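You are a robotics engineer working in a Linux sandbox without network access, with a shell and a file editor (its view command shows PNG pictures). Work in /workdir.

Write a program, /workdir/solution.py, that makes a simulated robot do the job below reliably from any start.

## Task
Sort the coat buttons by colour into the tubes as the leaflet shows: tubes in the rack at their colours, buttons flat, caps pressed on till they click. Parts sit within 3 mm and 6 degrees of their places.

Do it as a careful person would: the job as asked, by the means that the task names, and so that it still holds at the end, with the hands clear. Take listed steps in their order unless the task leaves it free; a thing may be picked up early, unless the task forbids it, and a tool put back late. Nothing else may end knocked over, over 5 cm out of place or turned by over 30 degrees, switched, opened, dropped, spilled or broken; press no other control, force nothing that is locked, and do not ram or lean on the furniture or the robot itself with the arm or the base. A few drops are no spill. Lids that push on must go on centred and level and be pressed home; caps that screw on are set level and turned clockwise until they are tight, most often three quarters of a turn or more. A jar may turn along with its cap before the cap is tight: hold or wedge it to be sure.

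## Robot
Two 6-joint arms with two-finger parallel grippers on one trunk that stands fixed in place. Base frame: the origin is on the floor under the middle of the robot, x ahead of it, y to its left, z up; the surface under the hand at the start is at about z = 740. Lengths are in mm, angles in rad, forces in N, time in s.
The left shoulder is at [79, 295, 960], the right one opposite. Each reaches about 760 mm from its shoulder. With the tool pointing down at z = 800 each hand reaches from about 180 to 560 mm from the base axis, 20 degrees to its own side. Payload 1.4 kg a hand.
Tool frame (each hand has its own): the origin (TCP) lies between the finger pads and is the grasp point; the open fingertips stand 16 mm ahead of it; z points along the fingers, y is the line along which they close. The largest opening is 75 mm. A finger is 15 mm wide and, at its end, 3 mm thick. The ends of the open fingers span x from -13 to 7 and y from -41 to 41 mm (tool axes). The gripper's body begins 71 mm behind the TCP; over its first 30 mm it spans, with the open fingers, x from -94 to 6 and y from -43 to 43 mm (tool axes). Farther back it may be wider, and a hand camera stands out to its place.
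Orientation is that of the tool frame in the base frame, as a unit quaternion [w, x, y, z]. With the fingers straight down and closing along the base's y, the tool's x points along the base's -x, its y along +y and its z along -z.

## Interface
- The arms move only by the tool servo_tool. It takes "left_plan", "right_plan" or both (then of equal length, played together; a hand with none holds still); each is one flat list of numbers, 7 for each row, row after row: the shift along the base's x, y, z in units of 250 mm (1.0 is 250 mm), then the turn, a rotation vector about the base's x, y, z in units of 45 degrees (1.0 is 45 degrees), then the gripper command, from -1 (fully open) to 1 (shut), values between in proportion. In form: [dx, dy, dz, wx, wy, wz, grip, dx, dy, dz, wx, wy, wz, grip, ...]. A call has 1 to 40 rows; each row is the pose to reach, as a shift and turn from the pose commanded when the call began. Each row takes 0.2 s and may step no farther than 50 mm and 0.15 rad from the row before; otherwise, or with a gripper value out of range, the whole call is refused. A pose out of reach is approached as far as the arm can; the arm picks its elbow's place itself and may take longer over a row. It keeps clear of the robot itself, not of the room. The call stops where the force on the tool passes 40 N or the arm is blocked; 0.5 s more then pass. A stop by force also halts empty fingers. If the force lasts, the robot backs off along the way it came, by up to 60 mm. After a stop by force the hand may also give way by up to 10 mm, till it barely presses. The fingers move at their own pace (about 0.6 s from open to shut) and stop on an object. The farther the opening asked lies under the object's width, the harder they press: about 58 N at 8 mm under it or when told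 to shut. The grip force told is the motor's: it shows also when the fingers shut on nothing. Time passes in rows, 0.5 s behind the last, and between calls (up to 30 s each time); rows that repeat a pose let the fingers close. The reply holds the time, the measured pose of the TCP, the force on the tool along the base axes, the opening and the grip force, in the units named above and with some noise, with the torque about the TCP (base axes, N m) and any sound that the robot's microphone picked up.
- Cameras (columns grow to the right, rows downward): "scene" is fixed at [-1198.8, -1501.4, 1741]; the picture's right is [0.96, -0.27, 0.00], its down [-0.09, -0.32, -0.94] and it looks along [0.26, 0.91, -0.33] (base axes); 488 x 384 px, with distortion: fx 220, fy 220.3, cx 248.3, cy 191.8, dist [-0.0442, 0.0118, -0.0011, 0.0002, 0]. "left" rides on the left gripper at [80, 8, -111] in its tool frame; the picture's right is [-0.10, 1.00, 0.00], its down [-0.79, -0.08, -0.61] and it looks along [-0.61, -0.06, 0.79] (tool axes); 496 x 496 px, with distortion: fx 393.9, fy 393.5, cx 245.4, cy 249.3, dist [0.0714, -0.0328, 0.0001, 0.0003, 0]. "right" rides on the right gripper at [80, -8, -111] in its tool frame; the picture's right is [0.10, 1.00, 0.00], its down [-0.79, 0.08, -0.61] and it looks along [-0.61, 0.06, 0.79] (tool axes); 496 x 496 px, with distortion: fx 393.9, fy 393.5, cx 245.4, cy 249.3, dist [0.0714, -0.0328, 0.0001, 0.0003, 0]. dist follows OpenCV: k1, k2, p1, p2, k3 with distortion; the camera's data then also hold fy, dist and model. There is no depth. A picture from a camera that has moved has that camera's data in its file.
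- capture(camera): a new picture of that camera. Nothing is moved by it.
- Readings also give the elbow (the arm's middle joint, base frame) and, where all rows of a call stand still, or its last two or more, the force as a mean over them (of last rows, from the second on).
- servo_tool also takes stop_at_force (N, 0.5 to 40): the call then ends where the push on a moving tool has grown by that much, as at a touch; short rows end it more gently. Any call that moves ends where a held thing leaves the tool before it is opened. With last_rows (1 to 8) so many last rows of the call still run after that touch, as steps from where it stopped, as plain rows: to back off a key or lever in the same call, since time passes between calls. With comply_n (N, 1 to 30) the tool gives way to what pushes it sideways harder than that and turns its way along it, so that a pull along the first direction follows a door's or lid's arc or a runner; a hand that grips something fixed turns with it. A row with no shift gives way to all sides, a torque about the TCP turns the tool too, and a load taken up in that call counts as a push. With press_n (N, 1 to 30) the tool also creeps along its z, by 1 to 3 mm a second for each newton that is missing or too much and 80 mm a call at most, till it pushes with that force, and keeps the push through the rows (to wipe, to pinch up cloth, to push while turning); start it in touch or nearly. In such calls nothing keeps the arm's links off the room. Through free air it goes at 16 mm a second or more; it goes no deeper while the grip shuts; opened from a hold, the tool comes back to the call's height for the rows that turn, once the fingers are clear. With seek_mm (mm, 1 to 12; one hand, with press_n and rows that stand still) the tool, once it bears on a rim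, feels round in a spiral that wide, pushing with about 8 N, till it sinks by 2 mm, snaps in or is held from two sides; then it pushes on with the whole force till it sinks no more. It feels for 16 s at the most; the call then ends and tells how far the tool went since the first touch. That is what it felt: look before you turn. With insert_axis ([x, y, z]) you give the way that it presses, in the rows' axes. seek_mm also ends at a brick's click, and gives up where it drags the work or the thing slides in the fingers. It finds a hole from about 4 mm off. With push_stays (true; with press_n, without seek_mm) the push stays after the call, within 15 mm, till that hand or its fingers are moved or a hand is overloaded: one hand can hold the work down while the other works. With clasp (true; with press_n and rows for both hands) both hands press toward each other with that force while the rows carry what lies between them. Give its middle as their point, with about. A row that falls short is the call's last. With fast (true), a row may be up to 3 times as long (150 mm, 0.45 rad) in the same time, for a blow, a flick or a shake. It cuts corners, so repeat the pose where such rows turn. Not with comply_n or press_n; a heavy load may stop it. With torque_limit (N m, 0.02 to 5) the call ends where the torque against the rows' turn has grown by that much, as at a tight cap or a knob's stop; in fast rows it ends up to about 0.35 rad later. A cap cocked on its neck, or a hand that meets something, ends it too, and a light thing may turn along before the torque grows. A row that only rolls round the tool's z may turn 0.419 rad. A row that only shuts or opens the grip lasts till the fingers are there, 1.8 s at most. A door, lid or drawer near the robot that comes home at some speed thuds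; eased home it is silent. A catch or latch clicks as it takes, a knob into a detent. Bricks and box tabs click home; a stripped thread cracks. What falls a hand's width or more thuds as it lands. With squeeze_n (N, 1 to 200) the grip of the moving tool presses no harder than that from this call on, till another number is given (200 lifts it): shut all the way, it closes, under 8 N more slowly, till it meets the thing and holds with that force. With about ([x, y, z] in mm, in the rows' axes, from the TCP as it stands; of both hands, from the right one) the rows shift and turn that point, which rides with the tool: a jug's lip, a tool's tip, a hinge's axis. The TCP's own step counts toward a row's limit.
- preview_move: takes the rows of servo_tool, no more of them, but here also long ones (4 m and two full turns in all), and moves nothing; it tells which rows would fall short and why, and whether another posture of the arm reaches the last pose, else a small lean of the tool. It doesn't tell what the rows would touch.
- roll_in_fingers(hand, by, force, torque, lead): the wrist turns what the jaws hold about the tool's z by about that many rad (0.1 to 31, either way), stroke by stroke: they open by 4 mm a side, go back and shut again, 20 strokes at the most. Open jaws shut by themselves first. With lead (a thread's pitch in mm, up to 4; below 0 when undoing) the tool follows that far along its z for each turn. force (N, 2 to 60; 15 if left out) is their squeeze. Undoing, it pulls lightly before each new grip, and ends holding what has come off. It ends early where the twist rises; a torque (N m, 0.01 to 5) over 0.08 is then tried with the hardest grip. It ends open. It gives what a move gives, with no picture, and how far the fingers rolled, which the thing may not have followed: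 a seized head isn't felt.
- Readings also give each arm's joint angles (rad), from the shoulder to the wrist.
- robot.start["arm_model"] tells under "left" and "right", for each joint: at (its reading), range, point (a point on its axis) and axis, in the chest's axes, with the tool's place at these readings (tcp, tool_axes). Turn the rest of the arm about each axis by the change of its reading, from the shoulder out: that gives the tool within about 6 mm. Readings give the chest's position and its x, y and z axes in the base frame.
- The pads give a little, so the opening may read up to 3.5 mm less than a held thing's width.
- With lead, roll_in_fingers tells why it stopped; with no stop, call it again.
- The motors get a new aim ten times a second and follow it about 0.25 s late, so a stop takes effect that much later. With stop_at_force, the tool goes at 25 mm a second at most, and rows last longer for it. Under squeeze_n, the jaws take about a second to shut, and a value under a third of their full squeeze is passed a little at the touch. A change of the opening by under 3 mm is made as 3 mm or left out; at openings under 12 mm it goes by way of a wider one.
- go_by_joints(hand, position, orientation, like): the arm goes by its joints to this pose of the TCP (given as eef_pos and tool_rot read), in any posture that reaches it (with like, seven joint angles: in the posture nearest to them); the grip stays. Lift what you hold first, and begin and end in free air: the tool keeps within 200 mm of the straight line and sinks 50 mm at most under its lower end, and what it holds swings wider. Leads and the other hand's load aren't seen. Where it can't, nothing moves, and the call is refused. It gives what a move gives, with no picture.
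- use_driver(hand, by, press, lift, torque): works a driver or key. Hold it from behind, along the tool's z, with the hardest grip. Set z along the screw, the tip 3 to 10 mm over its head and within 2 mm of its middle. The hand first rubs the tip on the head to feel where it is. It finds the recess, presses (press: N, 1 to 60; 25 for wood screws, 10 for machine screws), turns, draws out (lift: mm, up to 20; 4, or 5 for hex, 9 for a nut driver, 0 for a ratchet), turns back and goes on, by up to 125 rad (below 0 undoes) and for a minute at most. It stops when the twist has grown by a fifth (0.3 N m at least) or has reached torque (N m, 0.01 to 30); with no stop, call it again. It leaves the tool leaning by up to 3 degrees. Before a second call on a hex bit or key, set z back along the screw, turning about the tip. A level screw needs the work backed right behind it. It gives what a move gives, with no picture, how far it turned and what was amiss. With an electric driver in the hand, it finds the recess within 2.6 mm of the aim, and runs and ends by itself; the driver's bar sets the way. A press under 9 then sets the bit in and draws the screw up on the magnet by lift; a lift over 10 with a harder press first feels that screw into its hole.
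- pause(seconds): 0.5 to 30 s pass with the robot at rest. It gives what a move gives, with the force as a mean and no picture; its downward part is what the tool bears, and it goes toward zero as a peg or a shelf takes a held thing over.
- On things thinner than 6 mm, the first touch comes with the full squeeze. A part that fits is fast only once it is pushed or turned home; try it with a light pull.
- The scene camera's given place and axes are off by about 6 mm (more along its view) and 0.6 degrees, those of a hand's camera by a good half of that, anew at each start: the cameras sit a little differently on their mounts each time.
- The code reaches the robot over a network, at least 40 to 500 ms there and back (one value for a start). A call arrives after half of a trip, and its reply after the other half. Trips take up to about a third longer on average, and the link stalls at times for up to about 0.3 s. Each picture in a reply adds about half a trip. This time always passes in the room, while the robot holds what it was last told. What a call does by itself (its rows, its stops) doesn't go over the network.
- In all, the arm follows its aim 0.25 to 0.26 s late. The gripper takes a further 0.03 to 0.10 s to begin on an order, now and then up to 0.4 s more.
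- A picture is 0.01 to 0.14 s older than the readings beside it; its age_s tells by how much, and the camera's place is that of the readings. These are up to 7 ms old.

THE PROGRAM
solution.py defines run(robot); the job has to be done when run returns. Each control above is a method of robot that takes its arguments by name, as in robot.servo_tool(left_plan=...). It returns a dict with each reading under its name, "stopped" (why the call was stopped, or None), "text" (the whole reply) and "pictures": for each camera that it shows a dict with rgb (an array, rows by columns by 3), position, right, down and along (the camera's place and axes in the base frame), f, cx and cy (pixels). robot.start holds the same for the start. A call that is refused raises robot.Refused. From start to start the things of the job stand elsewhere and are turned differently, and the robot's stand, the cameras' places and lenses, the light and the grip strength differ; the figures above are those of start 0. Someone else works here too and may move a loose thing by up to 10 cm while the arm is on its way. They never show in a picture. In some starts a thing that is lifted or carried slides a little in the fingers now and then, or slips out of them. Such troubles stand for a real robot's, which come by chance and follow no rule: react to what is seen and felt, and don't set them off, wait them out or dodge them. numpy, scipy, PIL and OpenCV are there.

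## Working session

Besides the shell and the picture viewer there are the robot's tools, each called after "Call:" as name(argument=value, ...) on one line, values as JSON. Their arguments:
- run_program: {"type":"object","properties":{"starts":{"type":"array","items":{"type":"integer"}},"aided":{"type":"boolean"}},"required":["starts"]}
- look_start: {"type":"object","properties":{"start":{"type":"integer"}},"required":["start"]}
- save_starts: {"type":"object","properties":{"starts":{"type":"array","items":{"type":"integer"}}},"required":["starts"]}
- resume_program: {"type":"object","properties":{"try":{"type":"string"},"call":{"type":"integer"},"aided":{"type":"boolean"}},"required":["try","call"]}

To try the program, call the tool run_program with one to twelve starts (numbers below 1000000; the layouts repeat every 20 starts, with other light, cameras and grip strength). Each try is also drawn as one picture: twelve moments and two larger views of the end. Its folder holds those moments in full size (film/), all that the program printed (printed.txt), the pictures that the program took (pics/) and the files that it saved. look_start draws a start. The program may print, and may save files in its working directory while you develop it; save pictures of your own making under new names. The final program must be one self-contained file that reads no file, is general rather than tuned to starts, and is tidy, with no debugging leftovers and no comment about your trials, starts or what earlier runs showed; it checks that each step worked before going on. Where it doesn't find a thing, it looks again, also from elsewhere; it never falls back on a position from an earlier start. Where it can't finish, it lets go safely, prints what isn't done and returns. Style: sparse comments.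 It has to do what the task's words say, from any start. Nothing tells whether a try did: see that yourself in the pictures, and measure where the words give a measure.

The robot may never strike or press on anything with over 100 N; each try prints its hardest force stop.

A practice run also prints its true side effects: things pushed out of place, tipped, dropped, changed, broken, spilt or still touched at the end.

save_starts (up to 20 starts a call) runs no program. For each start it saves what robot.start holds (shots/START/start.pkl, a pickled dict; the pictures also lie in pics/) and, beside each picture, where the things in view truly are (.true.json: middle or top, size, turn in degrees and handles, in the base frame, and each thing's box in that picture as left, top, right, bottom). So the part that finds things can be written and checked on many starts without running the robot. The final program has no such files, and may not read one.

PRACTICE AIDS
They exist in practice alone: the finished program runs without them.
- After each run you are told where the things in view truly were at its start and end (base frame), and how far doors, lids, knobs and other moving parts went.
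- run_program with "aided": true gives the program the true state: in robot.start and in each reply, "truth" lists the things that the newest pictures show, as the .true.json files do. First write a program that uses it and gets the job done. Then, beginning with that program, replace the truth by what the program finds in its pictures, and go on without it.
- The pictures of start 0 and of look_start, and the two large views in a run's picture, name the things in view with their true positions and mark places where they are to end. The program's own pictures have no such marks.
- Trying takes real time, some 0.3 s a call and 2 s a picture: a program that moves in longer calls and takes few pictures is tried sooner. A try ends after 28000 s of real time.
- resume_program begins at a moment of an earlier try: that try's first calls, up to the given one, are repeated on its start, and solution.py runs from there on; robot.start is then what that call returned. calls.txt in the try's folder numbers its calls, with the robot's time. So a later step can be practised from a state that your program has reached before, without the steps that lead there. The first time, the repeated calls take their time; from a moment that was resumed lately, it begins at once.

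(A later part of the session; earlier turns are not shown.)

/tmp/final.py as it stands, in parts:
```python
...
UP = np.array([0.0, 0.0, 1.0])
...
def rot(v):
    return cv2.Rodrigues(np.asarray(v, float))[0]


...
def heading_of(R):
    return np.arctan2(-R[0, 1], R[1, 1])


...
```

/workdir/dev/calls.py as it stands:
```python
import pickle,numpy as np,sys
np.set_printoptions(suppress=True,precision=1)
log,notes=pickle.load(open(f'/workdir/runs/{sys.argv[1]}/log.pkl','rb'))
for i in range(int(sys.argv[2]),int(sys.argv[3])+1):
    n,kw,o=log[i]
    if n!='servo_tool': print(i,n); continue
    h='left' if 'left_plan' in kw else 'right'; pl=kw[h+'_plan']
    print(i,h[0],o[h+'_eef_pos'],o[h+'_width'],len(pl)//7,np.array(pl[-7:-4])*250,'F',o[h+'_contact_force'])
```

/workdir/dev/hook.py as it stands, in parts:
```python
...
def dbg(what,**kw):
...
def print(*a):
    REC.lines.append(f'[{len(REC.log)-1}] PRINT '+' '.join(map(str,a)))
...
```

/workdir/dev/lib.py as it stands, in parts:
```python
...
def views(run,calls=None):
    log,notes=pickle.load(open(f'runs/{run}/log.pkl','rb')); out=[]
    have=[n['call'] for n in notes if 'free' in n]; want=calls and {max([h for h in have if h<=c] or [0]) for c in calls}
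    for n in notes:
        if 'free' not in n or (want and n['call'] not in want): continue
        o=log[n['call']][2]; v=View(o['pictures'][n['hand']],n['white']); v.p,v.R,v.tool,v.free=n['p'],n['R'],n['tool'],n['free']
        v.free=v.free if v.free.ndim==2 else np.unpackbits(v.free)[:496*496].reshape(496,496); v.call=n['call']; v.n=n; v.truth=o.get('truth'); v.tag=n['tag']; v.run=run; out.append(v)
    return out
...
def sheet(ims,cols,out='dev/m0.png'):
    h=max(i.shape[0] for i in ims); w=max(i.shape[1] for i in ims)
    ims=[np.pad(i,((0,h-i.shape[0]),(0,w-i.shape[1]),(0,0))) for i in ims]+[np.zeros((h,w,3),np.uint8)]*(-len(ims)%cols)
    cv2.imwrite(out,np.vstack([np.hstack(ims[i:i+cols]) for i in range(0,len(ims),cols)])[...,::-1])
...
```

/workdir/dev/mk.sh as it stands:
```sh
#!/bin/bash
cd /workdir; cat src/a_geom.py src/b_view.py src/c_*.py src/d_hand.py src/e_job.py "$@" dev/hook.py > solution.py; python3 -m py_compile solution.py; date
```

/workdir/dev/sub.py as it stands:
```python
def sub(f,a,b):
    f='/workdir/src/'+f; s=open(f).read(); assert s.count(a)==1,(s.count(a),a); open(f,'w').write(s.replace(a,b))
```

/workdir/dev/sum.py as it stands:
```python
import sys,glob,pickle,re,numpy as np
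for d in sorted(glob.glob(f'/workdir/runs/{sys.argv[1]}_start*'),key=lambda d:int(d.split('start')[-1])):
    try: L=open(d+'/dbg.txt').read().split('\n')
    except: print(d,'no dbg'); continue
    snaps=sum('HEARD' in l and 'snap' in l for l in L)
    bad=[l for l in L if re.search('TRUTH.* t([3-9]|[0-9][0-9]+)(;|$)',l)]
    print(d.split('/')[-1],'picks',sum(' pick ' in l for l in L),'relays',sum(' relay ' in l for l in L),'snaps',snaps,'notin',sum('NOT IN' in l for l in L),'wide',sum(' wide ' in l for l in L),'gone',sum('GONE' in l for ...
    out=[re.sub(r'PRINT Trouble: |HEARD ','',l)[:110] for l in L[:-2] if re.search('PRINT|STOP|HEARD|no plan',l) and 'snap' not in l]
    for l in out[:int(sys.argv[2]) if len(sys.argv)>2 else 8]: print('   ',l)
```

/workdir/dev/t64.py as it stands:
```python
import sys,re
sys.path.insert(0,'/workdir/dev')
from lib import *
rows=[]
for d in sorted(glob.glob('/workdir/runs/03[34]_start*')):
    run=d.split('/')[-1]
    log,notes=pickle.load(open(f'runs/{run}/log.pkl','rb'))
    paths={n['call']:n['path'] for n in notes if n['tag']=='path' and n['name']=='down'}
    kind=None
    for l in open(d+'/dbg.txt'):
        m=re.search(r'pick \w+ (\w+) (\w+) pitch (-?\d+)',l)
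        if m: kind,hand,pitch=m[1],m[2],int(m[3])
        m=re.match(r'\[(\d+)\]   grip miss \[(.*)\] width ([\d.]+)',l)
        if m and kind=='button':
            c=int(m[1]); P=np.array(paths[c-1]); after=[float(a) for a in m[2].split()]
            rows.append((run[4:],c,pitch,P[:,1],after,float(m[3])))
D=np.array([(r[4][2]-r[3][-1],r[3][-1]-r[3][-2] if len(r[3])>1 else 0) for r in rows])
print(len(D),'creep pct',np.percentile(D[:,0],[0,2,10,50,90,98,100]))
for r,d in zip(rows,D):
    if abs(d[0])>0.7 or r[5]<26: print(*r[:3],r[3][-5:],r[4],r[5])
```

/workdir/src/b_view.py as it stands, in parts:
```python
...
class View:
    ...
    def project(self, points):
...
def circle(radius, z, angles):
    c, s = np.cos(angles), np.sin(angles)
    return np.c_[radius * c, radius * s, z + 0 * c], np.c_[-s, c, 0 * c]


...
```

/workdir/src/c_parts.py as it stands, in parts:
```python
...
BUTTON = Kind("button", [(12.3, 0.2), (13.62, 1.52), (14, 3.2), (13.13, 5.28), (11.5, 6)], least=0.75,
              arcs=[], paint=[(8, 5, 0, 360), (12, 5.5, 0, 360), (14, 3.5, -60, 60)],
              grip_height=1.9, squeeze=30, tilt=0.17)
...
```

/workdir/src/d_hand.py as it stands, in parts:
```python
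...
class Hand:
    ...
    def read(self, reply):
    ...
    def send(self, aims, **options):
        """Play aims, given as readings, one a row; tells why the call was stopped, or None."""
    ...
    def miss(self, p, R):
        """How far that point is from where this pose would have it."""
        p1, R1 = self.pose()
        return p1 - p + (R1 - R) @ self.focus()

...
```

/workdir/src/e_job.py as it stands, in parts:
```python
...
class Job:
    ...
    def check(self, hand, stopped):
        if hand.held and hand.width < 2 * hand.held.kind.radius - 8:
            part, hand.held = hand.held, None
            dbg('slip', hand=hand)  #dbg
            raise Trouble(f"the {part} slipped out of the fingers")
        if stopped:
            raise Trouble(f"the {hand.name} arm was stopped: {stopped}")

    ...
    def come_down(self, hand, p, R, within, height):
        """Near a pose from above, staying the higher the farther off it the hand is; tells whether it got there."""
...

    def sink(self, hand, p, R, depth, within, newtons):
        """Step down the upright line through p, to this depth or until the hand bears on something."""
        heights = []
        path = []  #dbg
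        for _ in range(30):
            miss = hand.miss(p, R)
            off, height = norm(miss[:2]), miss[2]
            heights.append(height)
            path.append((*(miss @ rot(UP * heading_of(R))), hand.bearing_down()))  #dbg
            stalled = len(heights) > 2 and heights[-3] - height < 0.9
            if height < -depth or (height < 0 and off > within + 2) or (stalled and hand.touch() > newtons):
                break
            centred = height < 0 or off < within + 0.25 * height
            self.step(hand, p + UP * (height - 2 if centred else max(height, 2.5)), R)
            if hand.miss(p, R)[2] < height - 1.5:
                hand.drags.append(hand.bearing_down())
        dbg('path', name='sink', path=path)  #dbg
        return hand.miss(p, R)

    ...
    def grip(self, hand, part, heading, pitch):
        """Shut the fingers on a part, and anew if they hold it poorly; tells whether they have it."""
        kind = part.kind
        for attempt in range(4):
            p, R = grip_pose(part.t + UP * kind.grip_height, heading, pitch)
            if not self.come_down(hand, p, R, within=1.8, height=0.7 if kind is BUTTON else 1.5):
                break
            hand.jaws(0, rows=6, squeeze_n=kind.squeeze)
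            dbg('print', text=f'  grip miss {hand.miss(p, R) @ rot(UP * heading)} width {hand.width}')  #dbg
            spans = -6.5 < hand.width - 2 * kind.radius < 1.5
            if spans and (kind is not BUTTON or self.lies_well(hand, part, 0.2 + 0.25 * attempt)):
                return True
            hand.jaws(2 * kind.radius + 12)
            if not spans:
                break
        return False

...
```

```bash
cd /workdir; python3 dev/t64.py | cut -c1-160
```

```text
192 creep pct [-1.85 -0.79 -0.22  0.13  1.08  2.35  3.98]
start33 756 21 [-1.5   6.4   1.08  0.28] [1.8, -0.3, 0.4] 0.0
start33 1088 0 [-1.95 -0.06] [-0.3, -0.3, 0.7] 26.3
start38 912 28 [-1.56 -0.24] [0.9, -0.0, 1.7] 26.5
start38 1124 25 [-1.68  0.19] [0.2, -0.1, 2.8] 11.0
start39 495 18 [-1.43 -1.43 -1.3  -0.92 -0.51] [0.1, 0.6, 0.6] 26.7
start39 736 25 [-1.86 -1.56 -1.67  0.04] [0.4, -1.1, 1.3] 26.1
start45 288 0 [-1.93 -1.43 -1.33  0.69] [1.2, -0.4, 1.4] 26.3
start45 332 0 [-2.3  -1.39 -0.59] [0.6, -0.3, 0.2] 26.6
start45 472 5 [-1.84 -1.64 -1.43 -1.33 -0.33] [-0.5, -0.3, 1.0] 26.3
start45 523 14 [-1.16 -1.06 -0.96 -0.76  0.03] [0.5, 0.2, 0.9] 26.6
start52 684 23 [-1.87 -0.61] [0.4, -0.7, 0.3] 26.5
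start52 794 11 [-2.14 -1.67 -1.4   0.11] [3.1, -0.1, 1.0] 26.5
start56 498 0 [-2.15 -1.76 -0.73 -0.71  0.18] [1.3, 0.4, 1.3] 26.6
start56 549 0 [-1.74 -1.69 -0.82 -0.91  0.24] [2.1, -0.1, 2.0] 26.6
start56 600 0 [-1.94 -1.02  0.05] [1.9, -0.1, 1.4] 26.6
start56 645 0 [-2.2  -1.26 -0.44] [0.9, 0.1, 0.3] 26.6
start56 691 0 [-1.89 -0.88 -0.78  1.11  0.55] [1.5, 0.7, 1.3] 26.6
start40 301 9 [1.14 2.71 2.21 0.35] [-1.6, 0.0, -1.5] 26.7
start41 281 0 [-1.56 -0.21] [1.5, -0.1, 0.7] 26.4
start41 391 0 [-1.79 -1.36 -0.97 -0.89 -0.49] [2.5, 0.2, 1.8] 26.6
start41 444 0 [-1.43  2.55  1.14  0.87  0.03] [-2.0, -0.1, -1.5] 26.8
start41 587 0 [-1.8  -1.37 -0.95 -0.52] [-0.8, 0.2, 0.2] 26.8
start41 736 0 [-1.57  0.56] [0.6, 0.3, 1.6] 26.8
start46 368 0 [-1.53  1.1   1.59  0.28] [-1.9, -0.1, -0.7] 26.7
start46 559 21 [-2.01 -0.39] [1.4, -0.5, 0.5] 26.7
start46 563 21 [ 0.47 -0.25] [-1.5, 0.2, -1.0] 26.7
start46 667 21 [-1.81  0.22] [3.2, 0.5, 4.2] 0.0
start46 819 0 [-1.85  0.58] [1.1, -0.1, 1.5] 26.4
start50 456 7 [-1.07 -0.77 -0.92 -0.69] [-2.0, -0.3, 0.2] 26.6
start50 756 23 [-1.01  0.58] [4.6, -0.6, 4.4] 7.7
start50 784 23 [-0.94 -0.69] [-0.4, -0.4, 0.7] 26.2
start50 1025 5 [-1.64 -1.37 -0.58 -0.59 -0.48] [1.9, 0.2, 0.6] 26.6
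start53 438 23 [-0.07 -0.5 ] [-1.2, -0.4, 1.1] 26.5
start53 444 23 [ 1.1   2.02  2.2  -0.01] [2.7, -0.6, 0.7] 26.5
start53 648 21 [-1.82 -1.31 -1.08 -0.08] [2.1, 0.3, 0.7] 26.7
start57 459 28 [-2.01 -1.79 -0.51] [0.4, -0.6, 3.2] 0.0
start57 489 28 [-1.25  2.51  1.34  1.13 -0.27] [-1.5, 0.8, -1.0] 25.9
start57 534 28 [0.63] [1.4, -0.2, 2.6] 0.0
start57 560 28 [-1.87 -1.56 -0.95 -0.66] [0.6, -0.6, 0.4] 26.6
start57 612 16 [-1.89  0.09] [0.9, -0.8, 1.0] 26.6
start57 735 16 [-1.34  3.03  1.79  0.34] [-0.6, 0.4, -0.7] 26.6
start57 842 9 [-1.78  0.31] [1.9, 0.1, 1.4] 26.2
start57 995 5 [1.98 1.79 1.25 0.81 0.6 ] [0.6, 0.2, 0.5] 0.0
start58 447 30 [-0.37  0.58] [-0.1, -0.0, 1.7] 26.2
start58 663 28 [-0.82  0.62] [0.1, -0.4, 1.9] 26.2
start58 819 25 [-0.89  1.43 -0.56] [0.9, 0.3, 0.5] 26.6
start58 882 25 [-1.33 -0.56] [0.7, 0.3, 0.8] 26.6
```

```bash
cd /workdir; python3 - <<'E'
import sys; sys.path.insert(0,'dev')
from sub import sub
sub('e_job.py','''    def sink(self, hand, p, R, depth, within, newtons):''','''    def come_to_rest(self, hand, p, R, within, height):
        """Come down to a pose, and anew if the joints creep off it afterwards."""
        for _ in range(3):
            if not self.come_down(hand, p, R, within, height):
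                return False
            before = hand.miss(p, R)  #dbg
            self.check(hand, hand.send([hand.aim] * 3))
            dbg('print', text=f'  rest {before @ rot(UP * heading_of(R))} {hand.miss(p, R) @ rot(UP * heading_of(R))}')  #dbg
            if abs(hand.miss(p, R)[2]) < 1.4 * height:
                return True
        return self.come_down(hand, p, R, within, height)

    def sink(self, hand, p, R, depth, within, newtons):''')
sub('e_job.py','''            if not self.come_down(hand, p, R, within=1.8, height=0.7 if kind is BUTTON else 1.5):''','''            if not self.come_to_rest(hand, p, R, within=1.8, height=0.7 if kind is BUTTON else 1.5):''')
E
dev/mk.sh; cp -r src dev/src_042
```

```text
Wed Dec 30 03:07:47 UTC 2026
```

Call:
run_program(starts=[42,57,163,100,124,122,167,166], aided=true)

```text
start 42: the program ran to its end; ended at 1462 s after 1341 calls; force stops 0; side effects: none; picture: runs/042_start42/film.png
truly, at the start (base frame, mm): tube rack middle [507.0, 105.0, 752.0], turned -24.0 degrees; blue-banded tube middle [557.0, -127.0, 763.0], turned -73.0 degrees; coat button middle [432.0, 399.0, 747.0], turned -5.0 degrees; coat button middle [535.0, 397.0, 747.0], turned -56.0 degrees; coat button middle [438.0, 276.0, 747.0], turned -57.0 degrees; yellow-banded tube middle [419.0, -169.0, 763.0], turned -73.0 degrees; coat button middle [533.0, 463.0, 747.0], turned -14.0 degrees; coat button middle [436.0, 337.0, 747.0], turned -18.0 degrees; coat button middle [384.0, 373.0, 747.0], turned -4.0 degrees; coat button middle [586.0, 362.0, 747.0], turned -16.0 degrees; cream-banded tube middle [488.0, -148.0, 763.0], turned -73.0 degrees; coat button middle [484.0, 432.0, 747.0], turned -38.0 degrees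; tube cap middle [509.0, -216.0, 751.0], turned -73.0 degrees; tube cap middle [440.0, -237.0, 751.0], turned -73.0 degrees; tube tray middle [533.0, -172.0, 746.0], turned -73.0 degrees; coat button tray middle [485.0, 367.0, 746.0], turned -60.0 degrees
truly, at the end (base frame, mm): tube rack middle [507.0, 104.0, 752.0], turned -24.0 degrees; blue-banded tube middle [419.0, 149.0, 771.0], turned -42.0 degrees; yellow-banded tube middle [479.0, 123.0, 771.0], turned -26.0 degrees; coat button middle [479.0, 123.0, 765.0], turned -47.0 degrees; coat button middle [478.0, 124.0, 759.0], turned -4.0 degrees; pink-banded tube middle [540.0, 96.0, 771.0], turned -52.0 degrees; coat button middle [540.0, 97.0, 765.0], turned -50.0 degrees; coat button middle [540.0, 97.0, 771.0], turned -45.0 degrees; cream-banded tube middle [601.0, 70.0, 771.0], turned -52.0 degrees; coat button middle [602.0, 70.0, 765.0], turned -72.0 degrees; tube cap middle [419.0, 149.0, 788.0], turned -27.0 degrees; tube cap middle [479.0, 123.0, 788.0], turned -40.0 degrees; tube cap middle [540.0, 96.0, 788.0], turned -13.0 degrees; tube cap middle [601.0, 70.0, 788.0], turned -15.0 degrees; coat button tray middle [491.0, 368.0, 746.0], turned -61.0 degrees

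start 57: the program ran to its end; ended at 1365 s after 1305 calls; force stops 0; side effects: none; picture: runs/042_start57/film.png
truly, at the start (base frame, mm): tube rack middle [509.0, 59.0, 752.0], turned 107.0 degrees; coat button middle [406.0, 387.0, 747.0], turned -32.0 degrees; coat button middle [356.0, 274.0, 747.0], turned -84.0 degrees; yellow-banded tube middle [429.0, -172.0, 763.0], turned -93.0 degrees; coat button middle [525.0, 399.0, 747.0], turned -40.0 degrees; coat button middle [382.0, 330.0, 747.0], turned -45.0 degrees; coat button middle [475.0, 280.0, 747.0], turned -4.0 degrees; coat button middle [352.0, 385.0, 747.0], turned -30.0 degrees; coat button middle [438.0, 336.0, 747.0], turned -41.0 degrees; coat button middle [528.0, 285.0, 747.0], turned -42.0 degrees; cream-banded tube middle [501.0, -175.0, 763.0], turned -93.0 degrees; coat button middle [468.0, 394.0, 747.0], turned -65.0 degrees; coat button middle [416.0, 274.0, 747.0], turned -86.0 degrees; tube cap middle [642.0, -253.0, 751.0], turned -93.0 degrees; tube cap middle [426.0, -243.0, 751.0], turned -93.0 degrees; tube cap middle [570.0, -250.0, 751.0], turned -93.0 degrees
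truly, at the end (base frame, mm): tube rack middle [509.0, 59.0, 752.0], turned 107.0 degrees; yellow-banded tube middle [514.0, 25.0, 771.0], turned -78.0 degrees; coat button middle [514.0, 25.0, 771.0], turned -84.0 degrees; coat button middle [514.0, 25.0, 765.0], turned -34.0 degrees; pink-banded tube middle [493.0, 88.0, 771.0], turned -62.0 degrees; coat button middle [494.0, 88.0, 765.0], turned -78.0 degrees; cream-banded tube middle [474.0, 151.0, 771.0], turned -18.0 degrees; coat button middle [474.0, 152.0, 765.0], turned -96.0 degrees; tube cap middle [534.0, -38.0, 788.0], turned -71.0 degrees; tube cap middle [514.0, 25.0, 788.0], turned -62.0 degrees; tube cap middle [493.0, 88.0, 788.0], turned -58.0 degrees; tube cap middle [474.0, 151.0, 788.0], turned -16.0 degrees; coat button tray middle [443.0, 336.0, 746.0], turned -87.0 degrees

start 163: the program ran to its end; ended at 1112 s after 1138 calls; force stops 0; side effects: none; picture: runs/042_start163/film.png
truly, at the start (base frame, mm): tube rack middle [326.0, -89.0, 752.0], turned 161.0 degrees; blue-banded tube middle [466.0, -366.0, 763.0], turned -100.0 degrees; coat button middle [358.0, 197.0, 747.0], turned -37.0 degrees; coat button middle [444.0, 141.0, 747.0], turned -88.0 degrees; coat button middle [298.0, 89.0, 747.0], turned -89.0 degrees; yellow-banded tube middle [324.0, -340.0, 763.0], turned -100.0 degrees; coat button middle [478.0, 197.0, 747.0], turned -46.0 degrees; coat button middle [329.0, 142.0, 747.0], turned -50.0 degrees; coat button middle [416.0, 83.0, 747.0], turned -10.0 degrees; pink-banded tube middle [537.0, -379.0, 763.0], turned -100.0 degrees; coat button middle [304.0, 200.0, 747.0], turned -36.0 degrees; coat button middle [385.0,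 143.0, 747.0], turned -46.0 degrees; coat button middle [469.0, 84.0, 747.0], turned -48.0 degrees; cream-banded tube middle [395.0, -353.0, 763.0], turned -100.0 degrees; coat button middle [420.0, 197.0, 747.0], turned -70.0 degrees; coat button middle [357.0, 84.0, 747.0], turned -91.0 degrees
truly, at the end (base frame, mm): tube rack middle [327.0, -90.0, 752.0], turned 161.0 degrees; blue-banded tube middle [418.0, -129.0, 771.0], turned -62.0 degrees; coat button middle [418.0, -128.0, 771.0], turned -101.0 degrees; coat button middle [417.0, -130.0, 759.0], turned -112.0 degrees; yellow-banded tube middle [356.0, -107.0, 771.0], turned -58.0 degrees; coat button middle [355.0, -107.0, 765.0], turned -84.0 degrees; coat button middle [356.0, -107.0, 759.0], turned -115.0 degrees; coat button middle [356.0, -108.0, 771.0], turned -35.0 degrees; pink-banded tube middle [294.0, -85.0, 771.0], turned -52.0 degrees; coat button middle [294.0, -84.0, 765.0], turned -65.0 degrees; coat button middle [293.0, -84.0, 759.0], turned -80.0 degrees; coat button middle [293.0, -84.0, 771.0], turned -73.0 degrees; cream-banded tube middle [232.0, -64.0, 771.0], turned -35.0 degrees; coat button middle [231.0, -63.0, 765.0], turned -119.0 degrees; tube cap middle [418.0, -129.0, 788.0], turned -54.0 degrees; tube cap middle [356.0, -107.0, 788.0], turned -49.0 degrees

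start 100: the program ran to its end; ended at 2215 s after 1544 calls; force stops 0; side effects: none; picture: runs/042_start100/film.png
truly, at the start (base frame, mm): tube rack middle [520.0, 23.0, 752.0], turned -86.0 degrees; coat button middle [419.0, 356.0, 747.0], turned -37.0 degrees; coat button middle [505.0, 300.0, 747.0], turned -88.0 degrees; coat button middle [359.0, 248.0, 747.0], turned -89.0 degrees; yellow-banded tube middle [374.0, -247.0, 763.0], turned -91.0 degrees; coat button middle [538.0, 356.0, 747.0], turned -46.0 degrees; coat button middle [389.0, 301.0, 747.0], turned -50.0 degrees; coat button middle [477.0, 243.0, 747.0], turned -10.0 degrees; coat button middle [365.0, 359.0, 747.0], turned -36.0 degrees; coat button middle [446.0, 302.0, 747.0], turned -46.0 degrees; coat button middle [530.0, 243.0, 747.0], turned -47.0 degrees; cream-banded tube middle [446.0, -249.0, 763.0], turned -91.0 degrees; coat button middle [481.0, 357.0, 747.0], turned -70.0 degrees; coat button middle [418.0, 243.0, 747.0], turned -91.0 degrees; tube cap middle [444.0, -320.0, 751.0], turned -91.0 degrees; tube cap middle [588.0, -323.0, 751.0], turned -91.0 degrees
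truly, at the end (base frame, mm): tube rack middle [521.0, 22.0, 752.0], turned -86.0 degrees; blue-banded tube middle [520.0, 121.0, 771.0], turned -13.0 degrees; coat button middle [520.0, 122.0, 771.0], turned -66.0 degrees; coat button middle [520.0, 122.0, 759.0], turned -106.0 degrees; coat button middle [521.0, 121.0, 765.0], turned -100.0 degrees; yellow-banded tube middle [525.0, 55.0, 771.0], turned -63.0 degrees; coat button middle [524.0, 55.0, 765.0], turned -31.0 degrees; pink-banded tube middle [530.0, -10.0, 771.0], turned -64.0 degrees; tube cap middle [520.0, 121.0, 788.0], turned 3.0 degrees; tube cap middle [525.0, 55.0, 788.0], turned -51.0 degrees; tube cap middle [530.0, -10.0, 788.0], turned -56.0 degrees; tube cap middle [535.0, -76.0, 788.0], turned -63.0 degrees; coat button tray middle [451.0, 302.0, 746.0], turned -93.0 degrees; tube tray middle [481.0, -285.0, 746.0], turned -91.0 degrees

start 124: the program ran to its end; ended at 1490 s after 1456 calls; force stops 0; side effects: none; picture: runs/042_start124/film.png
truly, at the start (base frame, mm): tube rack middle [430.0, -36.0, 752.0], turned -120.0 degrees; blue-banded tube middle [555.0, -299.0, 763.0], turned -96.0 degrees; coat button middle [326.0, 304.0, 747.0], turned -29.0 degrees; coat button middle [420.0, 261.0, 747.0], turned -80.0 degrees; coat button middle [283.0, 188.0, 747.0], turned -81.0 degrees; yellow-banded tube middle [411.0, -285.0, 763.0], turned -96.0 degrees; coat button middle [445.0, 322.0, 747.0], turned -37.0 degrees; coat button middle [305.0, 246.0, 747.0], turned -42.0 degrees; coat button middle [401.0, 201.0, 747.0], turned -1.0 degrees; coat button middle [273.0, 299.0, 747.0], turned -27.0 degrees; coat button middle [361.0, 255.0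, 747.0], turned -37.0 degrees; coat button middle [453.0, 209.0, 747.0], turned -39.0 degrees; cream-banded tube middle [483.0, -292.0, 763.0], turned -96.0 degrees; coat button middle [388.0, 314.0, 747.0], turned -61.0 degrees; coat button middle [342.0, 192.0, 747.0], turned -83.0 degrees; tube cap middle [476.0, -362.0, 751.0], turned -96.0 degrees
truly, at the end (base frame, mm): tube rack middle [430.0, -36.0, 752.0], turned -120.0 degrees; blue-banded tube middle [484.0, 47.0, 771.0], turned -57.0 degrees; coat button middle [483.0, 47.0, 765.0], turned -88.0 degrees; yellow-banded tube middle [451.0, -10.0, 771.0], turned -63.0 degrees; coat button middle [451.0, -9.0, 759.0], turned -52.0 degrees; coat button middle [452.0, -9.0, 765.0], turned -22.0 degrees; pink-banded tube middle [419.0, -68.0, 771.0], turned -65.0 degrees; coat button middle [420.0, -67.0, 765.0], turned -76.0 degrees; coat button middle [418.0, -68.0, 759.0], turned -62.0 degrees; cream-banded tube middle [386.0, -125.0, 771.0], turned -73.0 degrees; coat button middle [385.0, -124.0, 759.0], turned -119.0 degrees; tube cap middle [484.0, 47.0, 788.0], turned -49.0 degrees; tube cap middle [451.0, -10.0, 788.0], turned -52.0 degrees; tube cap middle [419.0, -68.0, 788.0], turned -54.0 degrees; tube cap middle [548.0, -369.0, 751.0], turned -96.0 degrees; coat button tray middle [363.0, 254.0, 746.0], turned -84.0 degrees

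start 122: the program ran to its end; ended at 1419 s after 1323 calls; force stops 0; side effects: none; picture: runs/042_start122/film.png
truly, at the start (base frame, mm): tube rack middle [507.0, 105.0, 752.0], turned -24.0 degrees; blue-banded tube middle [557.0, -127.0, 763.0], turned -73.0 degrees; coat button middle [432.0, 399.0, 747.0], turned -5.0 degrees; coat button middle [535.0, 397.0, 747.0], turned -56.0 degrees; coat button middle [438.0, 276.0, 747.0], turned -57.0 degrees; yellow-banded tube middle [419.0, -169.0, 763.0], turned -73.0 degrees; coat button middle [533.0, 463.0, 747.0], turned -14.0 degrees; coat button middle [436.0, 337.0, 747.0], turned -18.0 degrees; coat button middle [541.0, 334.0, 747.0], turned 22.0 degrees; coat button middle [384.0, 373.0, 747.0], turned -4.0 degrees; coat button middle [484.0, 368.0, 747.0], turned -14.0 degrees; coat button middle [586.0, 362.0, 747.0], turned -16.0 degrees; cream-banded tube middle [488.0, -148.0, 763.0], turned -73.0 degrees; coat button middle [484.0, 432.0, 747.0], turned -38.0 degrees; coat button middle [491.0, 303.0, 747.0], turned -59.0 degrees; tube cap middle [509.0, -216.0, 751.0], turned -73.0 degrees
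truly, at the end (base frame, mm): tube rack middle [508.0, 104.0, 752.0], turned -24.0 degrees; blue-banded tube middle [419.0, 149.0, 771.0], turned -45.0 degrees; yellow-banded tube middle [480.0, 123.0, 771.0], turned -23.0 degrees; coat button middle [480.0, 123.0, 765.0], turned -3.0 degrees; pink-banded tube middle [541.0, 96.0, 771.0], turned -54.0 degrees; coat button middle [542.0, 97.0, 765.0], turned -53.0 degrees; coat button middle [540.0, 97.0, 759.0], turned -51.0 degrees; cream-banded tube middle [601.0, 70.0, 771.0], turned -49.0 degrees; coat button middle [603.0, 70.0, 765.0], turned -69.0 degrees; tube cap middle [419.0, 149.0, 788.0], turned -31.0 degrees; tube cap middle [480.0, 123.0, 788.0], turned -36.0 degrees; tube cap middle [541.0, 96.0, 788.0], turned -13.0 degrees; tube cap middle [601.0, 70.0, 788.0], turned -14.0 degrees; coat button tray middle [489.0, 367.0, 746.0], turned -61.0 degrees

start 167: the program ran to its end; ended at 1216 s after 957 calls; force stops 0; side effects: none; picture: runs/042_start167/film.png
truly, at the start (base frame, mm): tube rack middle [359.0, 63.0, 752.0], turned 49.0 degrees; blue-banded tube middle [396.0, -165.0, 763.0], turned -91.0 degrees; coat button middle [348.0, 392.0, 747.0], turned -40.0 degrees; coat button middle [431.0, 332.0, 747.0], turned -91.0 degrees; coat button middle [283.0, 286.0, 747.0], turned -91.0 degrees; yellow-banded tube middle [252.0, -162.0, 763.0], turned -91.0 degrees; coat button middle [467.0, 387.0, 747.0], turned -48.0 degrees; coat button middle [316.0, 338.0, 747.0], turned -53.0 degrees; coat button middle [401.0, 276.0, 747.0], turned -12.0 degrees; pink-banded tube middle [468.0, -166.0, 763.0], turned -91.0 degrees; coat button middle [294.0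, 397.0, 747.0], turned -38.0 degrees; coat button middle [373.0, 337.0, 747.0], turned -48.0 degrees; coat button middle [454.0, 274.0, 747.0], turned -50.0 degrees; cream-banded tube middle [324.0, -163.0, 763.0], turned -91.0 degrees; coat button middle [410.0, 390.0, 747.0], turned -72.0 degrees; coat button middle [342.0, 279.0, 747.0], turned -94.0 degrees
truly, at the end (base frame, mm): tube rack middle [358.0, 63.0, 752.0], turned 49.0 degrees; blue-banded tube middle [289.0, -7.0, 771.0], turned -61.0 degrees; yellow-banded tube middle [331.0, 42.0, 771.0], turned -76.0 degrees; pink-banded tube middle [375.0, 92.0, 771.0], turned -55.0 degrees; cream-banded tube middle [418.0, 142.0, 771.0], turned -54.0 degrees; coat button middle [417.0, 142.0, 759.0], turned -112.0 degrees; coat button middle [343.0, 279.0, 747.0], turned -94.0 degrees; tube cap middle [289.0, -7.0, 788.0], turned -52.0 degrees; tube cap middle [331.0, 42.0, 788.0], turned -48.0 degrees; tube cap middle [375.0, 92.0, 788.0], turned -111.0 degrees; tube cap middle [395.0, -236.0, 751.0], turned -91.0 degrees; coat button tray middle [375.0, 335.0, 746.0], turned -95.0 degrees; leaflet middle [654.0, 91.0, 873.0], turned -90.0 degrees; tube tray middle [360.0, -200.0, 746.0], turned -91.0 degrees

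start 166: the program ran to its end; ended at 1251 s after 1175 calls; force stops 0; side effects: none; picture: runs/042_start166/film.png
truly, at the start (base frame, mm): tube rack middle [380.0, -101.0, 752.0], turned -27.0 degrees; blue-banded tube middle [564.0, -367.0, 763.0], turned -106.0 degrees; coat button middle [395.0, 235.0, 747.0], turned -55.0 degrees; coat button middle [460.0, 156.0, 747.0], turned -106.0 degrees; yellow-banded tube middle [425.0, -328.0, 763.0], turned -106.0 degrees; coat button middle [509.0, 199.0, 747.0], turned -63.0 degrees; coat button middle [416.0, 110.0, 747.0], turned -27.0 degrees; coat button middle [345.0, 255.0, 747.0], turned -53.0 degrees; coat button middle [405.0, 175.0, 747.0], turned -64.0 degrees; coat button middle [467.0, 94.0, 747.0], turned -65.0 degrees; cream-banded tube middle [495.0, -347.0, 763.0], turned -106.0 degrees; coat button middle [454.0, 217.0, 747.0], turned -88.0 degrees; tube cap middle [476.0, -416.0, 751.0], turned -106.0 degrees; tube cap middle [614.0, -454.0, 751.0], turned -106.0 degrees; tube cap middle [406.0, -396.0, 751.0], turned -106.0 degrees; tube cap middle [545.0, -435.0, 751.0], turned -106.0 degrees
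truly, at the end (base frame, mm): tube rack middle [380.0, -101.0, 752.0], turned -27.0 degrees; blue-banded tube middle [294.0, -51.0, 771.0], turned -53.0 degrees; coat button middle [293.0, -51.0, 765.0], turned -94.0 degrees; yellow-banded tube middle [353.0, -81.0, 771.0], turned -67.0 degrees; coat button middle [354.0, -81.0, 759.0], turned -106.0 degrees; coat button middle [354.0, -81.0, 765.0], turned -90.0 degrees; pink-banded tube middle [412.0, -111.0, 771.0], turned -68.0 degrees; coat button middle [410.0, -111.0, 771.0], turned -112.0 degrees; tube cap middle [294.0, -51.0, 788.0], turned -45.0 degrees; tube cap middle [353.0, -81.0, 788.0], turned -55.0 degrees; tube cap middle [412.0, -111.0, 788.0], turned -63.0 degrees; coat button tray middle [407.0, 174.0, 746.0], turned -110.0 degrees; tube tray middle [520.0, -392.0, 746.0], turned -106.0 degrees
```

```bash
cd /workdir; python3 dev/sum.py 042 14
```

```text
042_start42 picks 23 relays 3 snaps 4 notin 4 wide 6 gone 0 tilted 0 [1341] PRINT Done.
    [673] STOP stopped in row 1 (left hand): the held thing left the tool; the commanded pose is now the measured 
    [675] the fingers did not get hold of the pink button
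042_start57 picks 23 relays 2 snaps 4 notin 10 wide 4 gone 1 tilted 0 [1305] PRINT Done.
042_start100 picks 29 relays 4 snaps 4 notin 6 wide 5 gone 6 tilted 0 [1544] PRINT Done.
    [1102] no loose cream button is to be seen within reach
    [1160] no loose cream button is to be seen within reach
    [1512] the cream cap was not felt at its place
042_start122 picks 22 relays 3 snaps 4 notin 5 wide 7 gone 0 tilted 0 [1323] PRINT Done.
042_start124 picks 18 relays 0 snaps 3 notin 8 wide 3 gone 0 tilted 0 [1456] PRINT Not done: the cream tube has 1 of its 2 buttons; the cream cap has not clicked
    [962] no loose cream button is to be seen within reach
    [1014] no loose cream button is to be seen within reach
    [1065] no loose cream button is to be seen within reach
    [1116] no loose cream button is to be seen within reach
    [1168] no loose cream button is to be seen within reach
    [1401] no loose cream button is to be seen within reach
    [1452] no loose cream button is to be seen within reach
042_start163 picks 19 relays 0 snaps 4 notin 6 wide 3 gone 0 tilted 0 [1138] PRINT Done.
042_start166 picks 20 relays 1 snaps 4 notin 5 wide 7 gone 0 tilted 0 [1175] PRINT Done.
042_start167 picks 24 relays 0 snaps 3 notin 2 wide 3 gone 0 tilted 0 [957] PRINT Not done: the cream tube has 1 of its 2 buttons; the cream cap has not clicked
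    [749] the left arm was stopped: it is caught
    [754] the left arm was stopped: it is caught
    [759] the left arm was stopped: it is caught
    [765] the left arm was stopped: it is caught
    [770] the left arm was stopped: it is caught
    [950] the left arm was stopped: it is caught
    [955] the left arm was stopped: it is caught
```

```bash
cd /workdir; awk -F'[][]' '$2>=690 && $2<=775' runs/042_start167/dbg.txt | cut -c1-190; python3 dev/calls.py 042_start167 738 756
```

```text
[691]   count 3 [80.7 85.1] attempt 0
[691]   TRUTH tube 376 91 771 t0; button 375 92 771 t0; button 376 90 765 t0; button 374 91 759 t0
[693] pick cream button left pitch 0 swing 0.0
[696]   see cream button cream [-1.2 -0.3  0.0] z 743.8
[700]   see cream button cream [-0.5  0.0  0.0] z 743.8
[707]     sink 9.0 7.5 5.7 2.8 0.9 0.9 0.8 | xy [-1.7  0.3] worst [1.8 0.3] N 4.6
[707]   floor 0.8
[708]   see cream button cream [-1.0 -0.2  0.0] z 744.6
[713]   rest [ 1.0 -0.2  0.7] [1.4 0.1 0.7]
[714]   grip miss [-0.5  0.2  0.2] width 26.7
[715]   lies x -4.6 z -1.1 clearance 2.1
[720]   held [ 0.4 -0.1  0.0]
[720]   aim off [-1.2 -1.0 27.0]
[723]   held [ 0.3 -0.1  0.0]
[723]   aim off [-0.5 -0.3  8.5]
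[739]     sink 8.5 5.7 3.3 2.2 0.5 1.2 0.5 1.6 1.3 1.8 2.2 1.5 1.4 -1.1 -1.7 -1.9 -1.9 | xy [-0.5 -0.0] worst [1.4 0.4] N 4.5
[741]   held [-0.5 -0.4 -0.0]
[741]   aim off [-1.1 -0.8 -2.1]
[744]   count 1 [ 0.0 51.2] attempt 0
[744]   TRUTH tube 419 141 771 t0; button 417 142 759 t0
[746] pick yellow button left pitch 25 swing 0.3
[749] PRINT Trouble: the left arm was stopped: it is caught
[751] pick yellow button left pitch 25 swing 0.3
[754] PRINT Trouble: the left arm was stopped: it is caught
[756] pick yellow button left pitch 25 swing 0.3
[759] PRINT Trouble: the left arm was stopped: it is caught
[761] pick yellow button left pitch 25 swing 0.3
[765] PRINT Trouble: the left arm was stopped: it is caught
[767] pick yellow button left pitch 25 swing 0.3
[770] PRINT Trouble: the left arm was stopped: it is caught
[773] pick blue cap right pitch 0 swing 0.0
738 l [418.1, 135.2, 805.7] 26.7 1 [ 0.6 -0.  -2. ] F [-2.3, 1.1, 2.5]
739 l [418.0, 134.5, 805.7] 26.7 1 [ 0.7 -0.1 -1.9] F [-0.6, -0.4, 2.7]
740 l [417.7, 133.8, 806.7] 26.7 1 [-2.1 -2.5 10.4] F [2.0, -0.4, 0.6]
741 capture
742 l [417.9, 134.2, 806.6] 39.8 3 [0. 0. 0.] F [0.0, -0.6, -0.4]
743 l [415.8, 135.0, 842.9] 39.8 3 [-0.5  0.7 46.2] F [-1.0, -0.2, -2.0]
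744 capture
745 preview_move
746 preview_move
747 l [608.6, 184.8, 867.6] 39.8 10 [212.5  63.9   6.2] F [-14.2, 1.6, 0.1]
748 l [609.4, 186.9, 861.7] 39.8 3 [ 16.4  18.  -52.1] F [-8.0, -2.8, 21.2]
749 l [606.4, 183.3, 867.8] 39.8 7 [-36.9 -30.3  55.7] F [-3.7, 0.0, 0.2]
750 preview_move
751 preview_move
752 l [609.6, 184.5, 868.8] 39.8 2 [20.5 12.2 -3.6] F [-12.2, 1.4, 3.5]
753 l [609.9, 186.4, 863.0] 39.8 3 [ 14.9  16.2 -53.4] F [-8.2, -2.5, 22.1]
754 l [606.8, 183.5, 867.5] 39.8 7 [-35.  -28.9  58.3] F [5.8, -2.1, 2.0]
755 preview_move
756 preview_move
```

```bash
cd /workdir; grep "loose\|GONE\|cream button" runs/042_start124/dbg.txt | cut -c1-230 | head -24; echo; grep "loose\|GONE\|cream button" runs/042_start100/dbg.txt | cut -c1-230 | head -40
```

```text
[69] loose yet3 418 -270, crt4 490 -274, blt4 562 -276, blc4 487 -345, pic3 416 -341, yec4 630 -350, crc3 558 -347, pit2 635 -280, crc1 434 -272
[277] loose pib9 430 231, blb3 258 201, yeb3 279 258, blb4 394 281, pib4 336 271, yeb6 379 219, yeb4 416 342, pib3 244 311, crb1 360 331, blb1 295 319
[403] loose pib6 428 231, yeb3 280 258, pib2 334 271, yeb6 379 220, yeb3 415 343, pib3 244 311, crb1 356 332, blb2 297 319, yeb1 671 160, pib1 664 134, yeb1 675 176
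[818] loose crb1 362 330, yeb0 671 160, pib1 666 134, yeb1 676 176
[820] pick cream button left pitch 16 swing 0.0
[823]   see cream button cream [2.6 0.3 0.0] z 744.4
[827]   see cream button cream [0.3 0.2 0.0] z 744.4
[835]   see cream button cream [-0.6 -0.3  0.0] z 744.3
[930] loose yeb0 671 160, pib1 666 135, yeb1 676 177
[962] loose yeb0 671 160, pib1 666 135, yeb1 659 169
[962] PRINT Trouble: no loose cream button is to be seen within reach
[988] loose yeb0 671 160, pib0 666 135, yeb0 659 169
[1014] loose yeb0 671 160, pib0 666 135, yeb0 659 169
[1014] PRINT Trouble: no loose cream button is to be seen within reach
[1040] loose yeb0 671 160, pib0 666 135, yeb0 659 169
[1065] loose yeb0 671 160, pib0 666 135, yeb0 659 169
[1065] PRINT Trouble: no loose cream button is to be seen within reach
[1090] loose yeb0 671 160, pib0 666 135, yeb0 659 169
[1116] loose yeb0 671 160, pib0 666 135, yeb0 659 169
[1116] PRINT Trouble: no loose cream button is to be seen within reach
[1142] loose yeb0 671 160, pib0 666 135, yeb0 659 169
[1168] loose yeb0 671 160, pib0 666 135, yeb0 659 169
[1168] PRINT Trouble: no loose cream button is to be seen within reach
[1375] loose yeb0 671 160, pib0 666 135, yeb0 659 169

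[69] loose blt6 510 -255, yet4 365 -251, crt6 438 -253, blc4 436 -325, pic4 364 -322, yec5 580 -328, crc5 508 -327, crc1 378 -250, pit2 583 -258
[271] loose blb3 501 300, pib3 444 302, pib2 528 243, pib3 364 360, yeb3 388 301, crb3 417 243, yeb3 475 243, yeb3 537 356, blb3 356 248, crb2 481 357, blb2 418 357
[822] pick cream button left pitch 0 swing 0.0
[825]   see cream button cream [ 0.5 -0.1  0.0] z 743.8
[828]   see cream button cream [ 0.1 -0.3  0.0] z 743.8
[836]   see cream button cream [-0.1  0.5  0.0] z 744.1
[863] pick cream button right pitch 16 swing 0.0
[866]   see cream button GONE
[874] pick cream button left pitch 0 swing 0.0
[878]   see cream button cream [-0.5 -0.3  0.0] z 743.8
[882]   see cream button cream [ 0.5 -0.2  0.0] z 743.8
[890]   see cream button cream [-0.4  0.0  0.0] z 744.1
[916] pick cream button right pitch 16 swing 0.0
[920]   see cream button GONE
[947] loose crb1 297 5, crb1 362 2
[950] pick cream button right pitch 16 swing 0.0
[953]   see cream button GONE
[955] pick cream button right pitch 16 swing 0.0
[959]   see cream button GONE
[985] loose crb1 363 1
[987] pick cream button right pitch 16 swing 0.0
[990]   see cream button cream [-3.8 -0.1  0.0] z 743.8
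[994]   see cream button cream [-0.7 -0.7  0.0] z 743.8
[1007]   see cream button cream [1.8 2.5 0.0] z 740.5
[1070] loose crb2 299 4
[1073] pick cream button right pitch 16 swing 0.0
[1076]   see cream button GONE
[1102] loose 
[1102] PRINT Trouble: no loose cream button is to be seen within reach
[1128] loose crb1 297 5
[1131] pick cream button right pitch 16 swing 0.0
[1134]   see cream button GONE
[1160] loose 
[1160] PRINT Trouble: no loose cream button is to be seen within reach
[1185] loose crb1 302 4
[1188] pick cream button right pitch 16 swing 0.0
[1191]   see cream button cream [-2.6  0.4  0.0] z 743.9
[1195]   see cream button cream [ 0.0 -0.9  0.0] z 743.9
[1204]   see cream button cream [0.9 1.7 0.0] z 741.4
```

```bash
cd /workdir; grep "loose" runs/042_start167/dbg.txt | cut -c1-330; cat dev/lib.py dev/show.py; ls runs/042_start167/pics | head -30
```

```text
[67] loose yet2 241 -160, crt3 314 -160, pic2 241 -231, blc3 314 -231, crc4 386 -231, yec6 458 -231, blt3 386 -160, pit2 461 -161, crc1 243 -154
[235] loose pib5 436 284, yeb3 383 284, blb2 263 291, yeb3 297 344, crb3 391 398, pib4 355 343, pib2 274 402, blb3 327 397, blb3 412 340, pib2 607 175, blb1 640 250, yeb4 448 396, yeb2 619 215, blb1 622 241, yeb1 611 204, crb1 324 284, blb1 626 259, blb1 587 49, yeb1 589 -1
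import pickle,glob,sys,os
os.chdir('/workdir')
exec(''.join(open(f).read() for f in ['src/a_geom.py','src/b_view.py']+sorted(glob.glob('src/c_*.py'))+['src/d_hand.py','src/e_job.py']))
dbg=lambda *a,**k:None
np.set_printoptions(suppress=True,precision=2,linewidth=200)
def views(run,calls=None):
    log,notes=pickle.load(open(f'runs/{run}/log.pkl','rb')); out=[]
    have=[n['call'] for n in notes if 'free' in n]; want=calls and {max([h for h in have if h<=c] or [0]) for c in calls}
    for n in notes:
        if 'free' not in n or (want and n['call'] not in want): continue
        o=log[n['call']][2]; v=View(o['pictures'][n['hand']],n['white']); v.p,v.R,v.tool,v.free=n['p'],n['R'],n['tool'],n['free']
        v.free=v.free if v.free.ndim==2 else np.unpackbits(v.free)[:496*496].reshape(496,496); v.call=n['call']; v.n=n; v.truth=o.get('truth'); v.tag=n['tag']; v.run=run; out.append(v)
    return out
def crop(v,pt,half,scale,marks=(),gain=1.0):
    c=v.project(pt) if len(pt)==3 else np.array(pt,float)
    M=np.array([[scale,0,(half-c[0])*scale],[0,scale,(half-c[1])*scale]],float); n=int(2*half*scale)
    im=np.uint8(np.clip(cv2.warpAffine(v.rgb*gain,M,(n,n),flags=cv2.INTER_CUBIC),0,255))
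    for uv,col in marks:
        for q in np.atleast_2d(uv)@M[:,:2].T+M[:,2]: cv2.circle(im,(int(round(q[0])),int(round(q[1]))),1,col,-1)
    return im[::-1,::-1].copy() if False else im
def sheet(ims,cols,out='dev/m0.png'):
    h=max(i.shape[0] for i in ims); w=max(i.shape[1] for i in ims)
    ims=[np.pad(i,((0,h-i.shape[0]),(0,w-i.shape[1]),(0,0))) for i in ims]+[np.zeros((h,w,3),np.uint8)]*(-len(ims)%cols)
    cv2.imwrite(out,np.vstack([np.hstack(ims[i:i+cols]) for i in range(0,len(ims),cols)])[...,::-1])
def plots(groups,W=1500,H=230,out='dev/m0.png'):
    ims=[]
    for g in groups:
        im=np.full((H,W,3),255,np.uint8); lo,hi=min(np.min(a) for a in g),max(np.max(a) for a in g)
        for a,c in zip(g,[(255,0,0),(0,0,255),(0,150,0),(0,0,0)]):
            P=np.c_[np.linspace(40,W-5,len(a)),H-8-(np.array(a)-lo)/(hi-lo+1e-9)*(H-16)].astype(np.int32); cv2.polylines(im,[P],False,c,1,cv2.LINE_AA)
            for q in P: cv2.circle(im,tuple(map(int,q)),2,c,-1)
        cv2.putText(im,'%.0f'%hi,(0,14),0,.45,(0,0,0)); cv2.putText(im,'%.0f'%lo,(0,H-4),0,.45,(0,0,0)); ims.append(im)
    sheet(ims,1,out)
exec(open('dev/lib.py').read())
# show.py size cols run:call[:crop] ...
size,cols=int(sys.argv[1]),int(sys.argv[2]); ims=[]; C={}
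for a in sys.argv[3:]:
    r,c,*k=a.split(':'); V=C.get(r) or views(r,[int(b.split(':')[1]) for b in sys.argv[3:] if b.startswith(r+':')]); C[r]=V
    v=[v for v in V if v.call<=int(c)][-1]; im=np.uint8(v.rgb).copy()
    cs,_=cv2.findContours(v.free,cv2.RETR_LIST,cv2.CHAIN_APPROX_NONE); cv2.drawContours(im,cs,-1,(0,255,0),1)
    if k:
        u=v.project(v.tool[0]+v.tool[1]@[3,0,16]).astype(int); h=int(k[0]); im=np.pad(im,((h,h),(h,h),(0,0)))[u[1]:u[1]+2*h,u[0]:u[0]+2*h]
    im=cv2.resize(im,(size,size),interpolation=cv2.INTER_AREA if size<im.shape[0] else cv2.INTER_CUBIC); cv2.putText(im,f'{r[-7:]}:{v.call}',(3,14),0,.5,(255,0,0),1); ims.append(im)
sheet(ims,cols)
000_left.json
000_left.png
000_right.json
000_right.png
000_scene.json
000_scene.png
004_left.json
004_left.png
006_left.json
006_left.png
008_left.json
008_left.png
011_left.json
011_left.png
014_left.json
014_left.png
016_left.json
016_left.png
019_left.json
019_left.png
021_left.json
021_left.png
024_left.json
024_left.png
027_left.json
027_left.png
033_right.json
033_right.png
035_right.json
035_right.png
```

View /workdir/runs/042_start167/film.png

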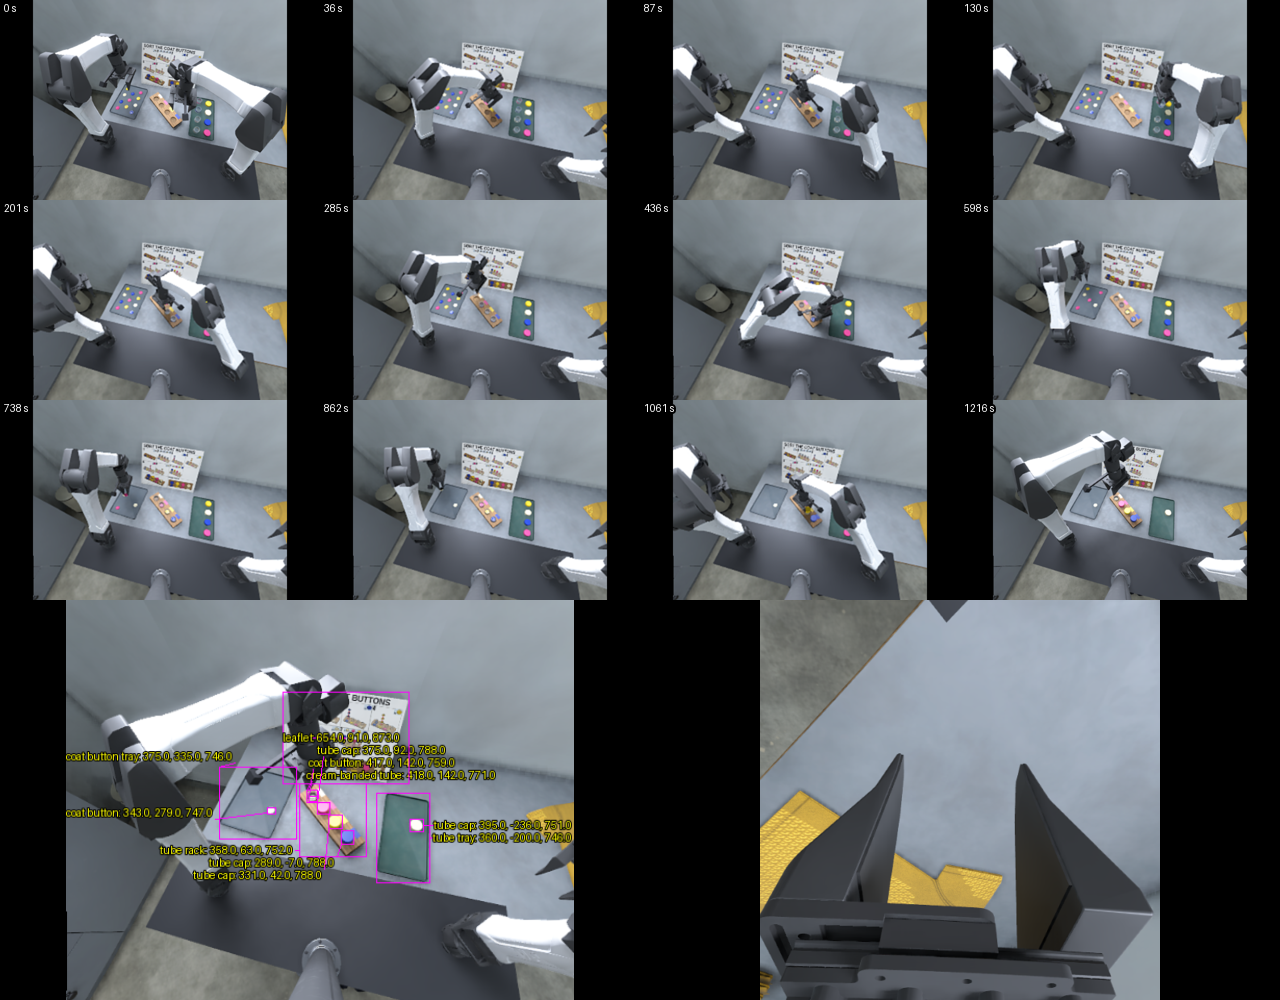

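```bash
cd /workdir; cat > dev/t70.py <<'E'
exec(open('dev/lib.py').read())
run,a,b=sys.argv[1],int(sys.argv[2]),int(sys.argv[3]); size=int(sys.argv[4]); cols=int(sys.argv[5])
log,notes=pickle.load(open(f'runs/{run}/log.pkl','rb'))
ims=[]
for v in views(run):
    if a<=v.call<=b:
        im=np.uint8(v.rgb).copy()
        for n in notes:
            if n['tag']=='cand' and n['call']==v.call:
                u=v.project(n['t']+UP*3).astype(int); cv2.circle(im,tuple(map(int,u)),22,(255,0,0) if n['colour'] else (0,0,0),1)
                cv2.putText(im,f"{(n['colour'] or '-')[:2]}{n['share']:.2f}",(int(u[0])-20,int(u[1])-24),0,.45,(255,0,0),1)
        im=cv2.resize(im,(size,size),interpolation=cv2.INTER_AREA); cv2.putText(im,f'{v.call}',(3,14),0,.5,(255,0,0),1); ims.append(im)
print(len(ims)); sheet(ims[:cols*3],cols)
E
python3 dev/t70.py 042_start167 205 235 400 4; cp dev/m0.png dev/m1.png;  python3 dev/t70.py 042_start124 905 932 400 4
```

```text
10bash: 12411 Killed                     python3 dev/t70.py 042_start124 905 932 400 4
```

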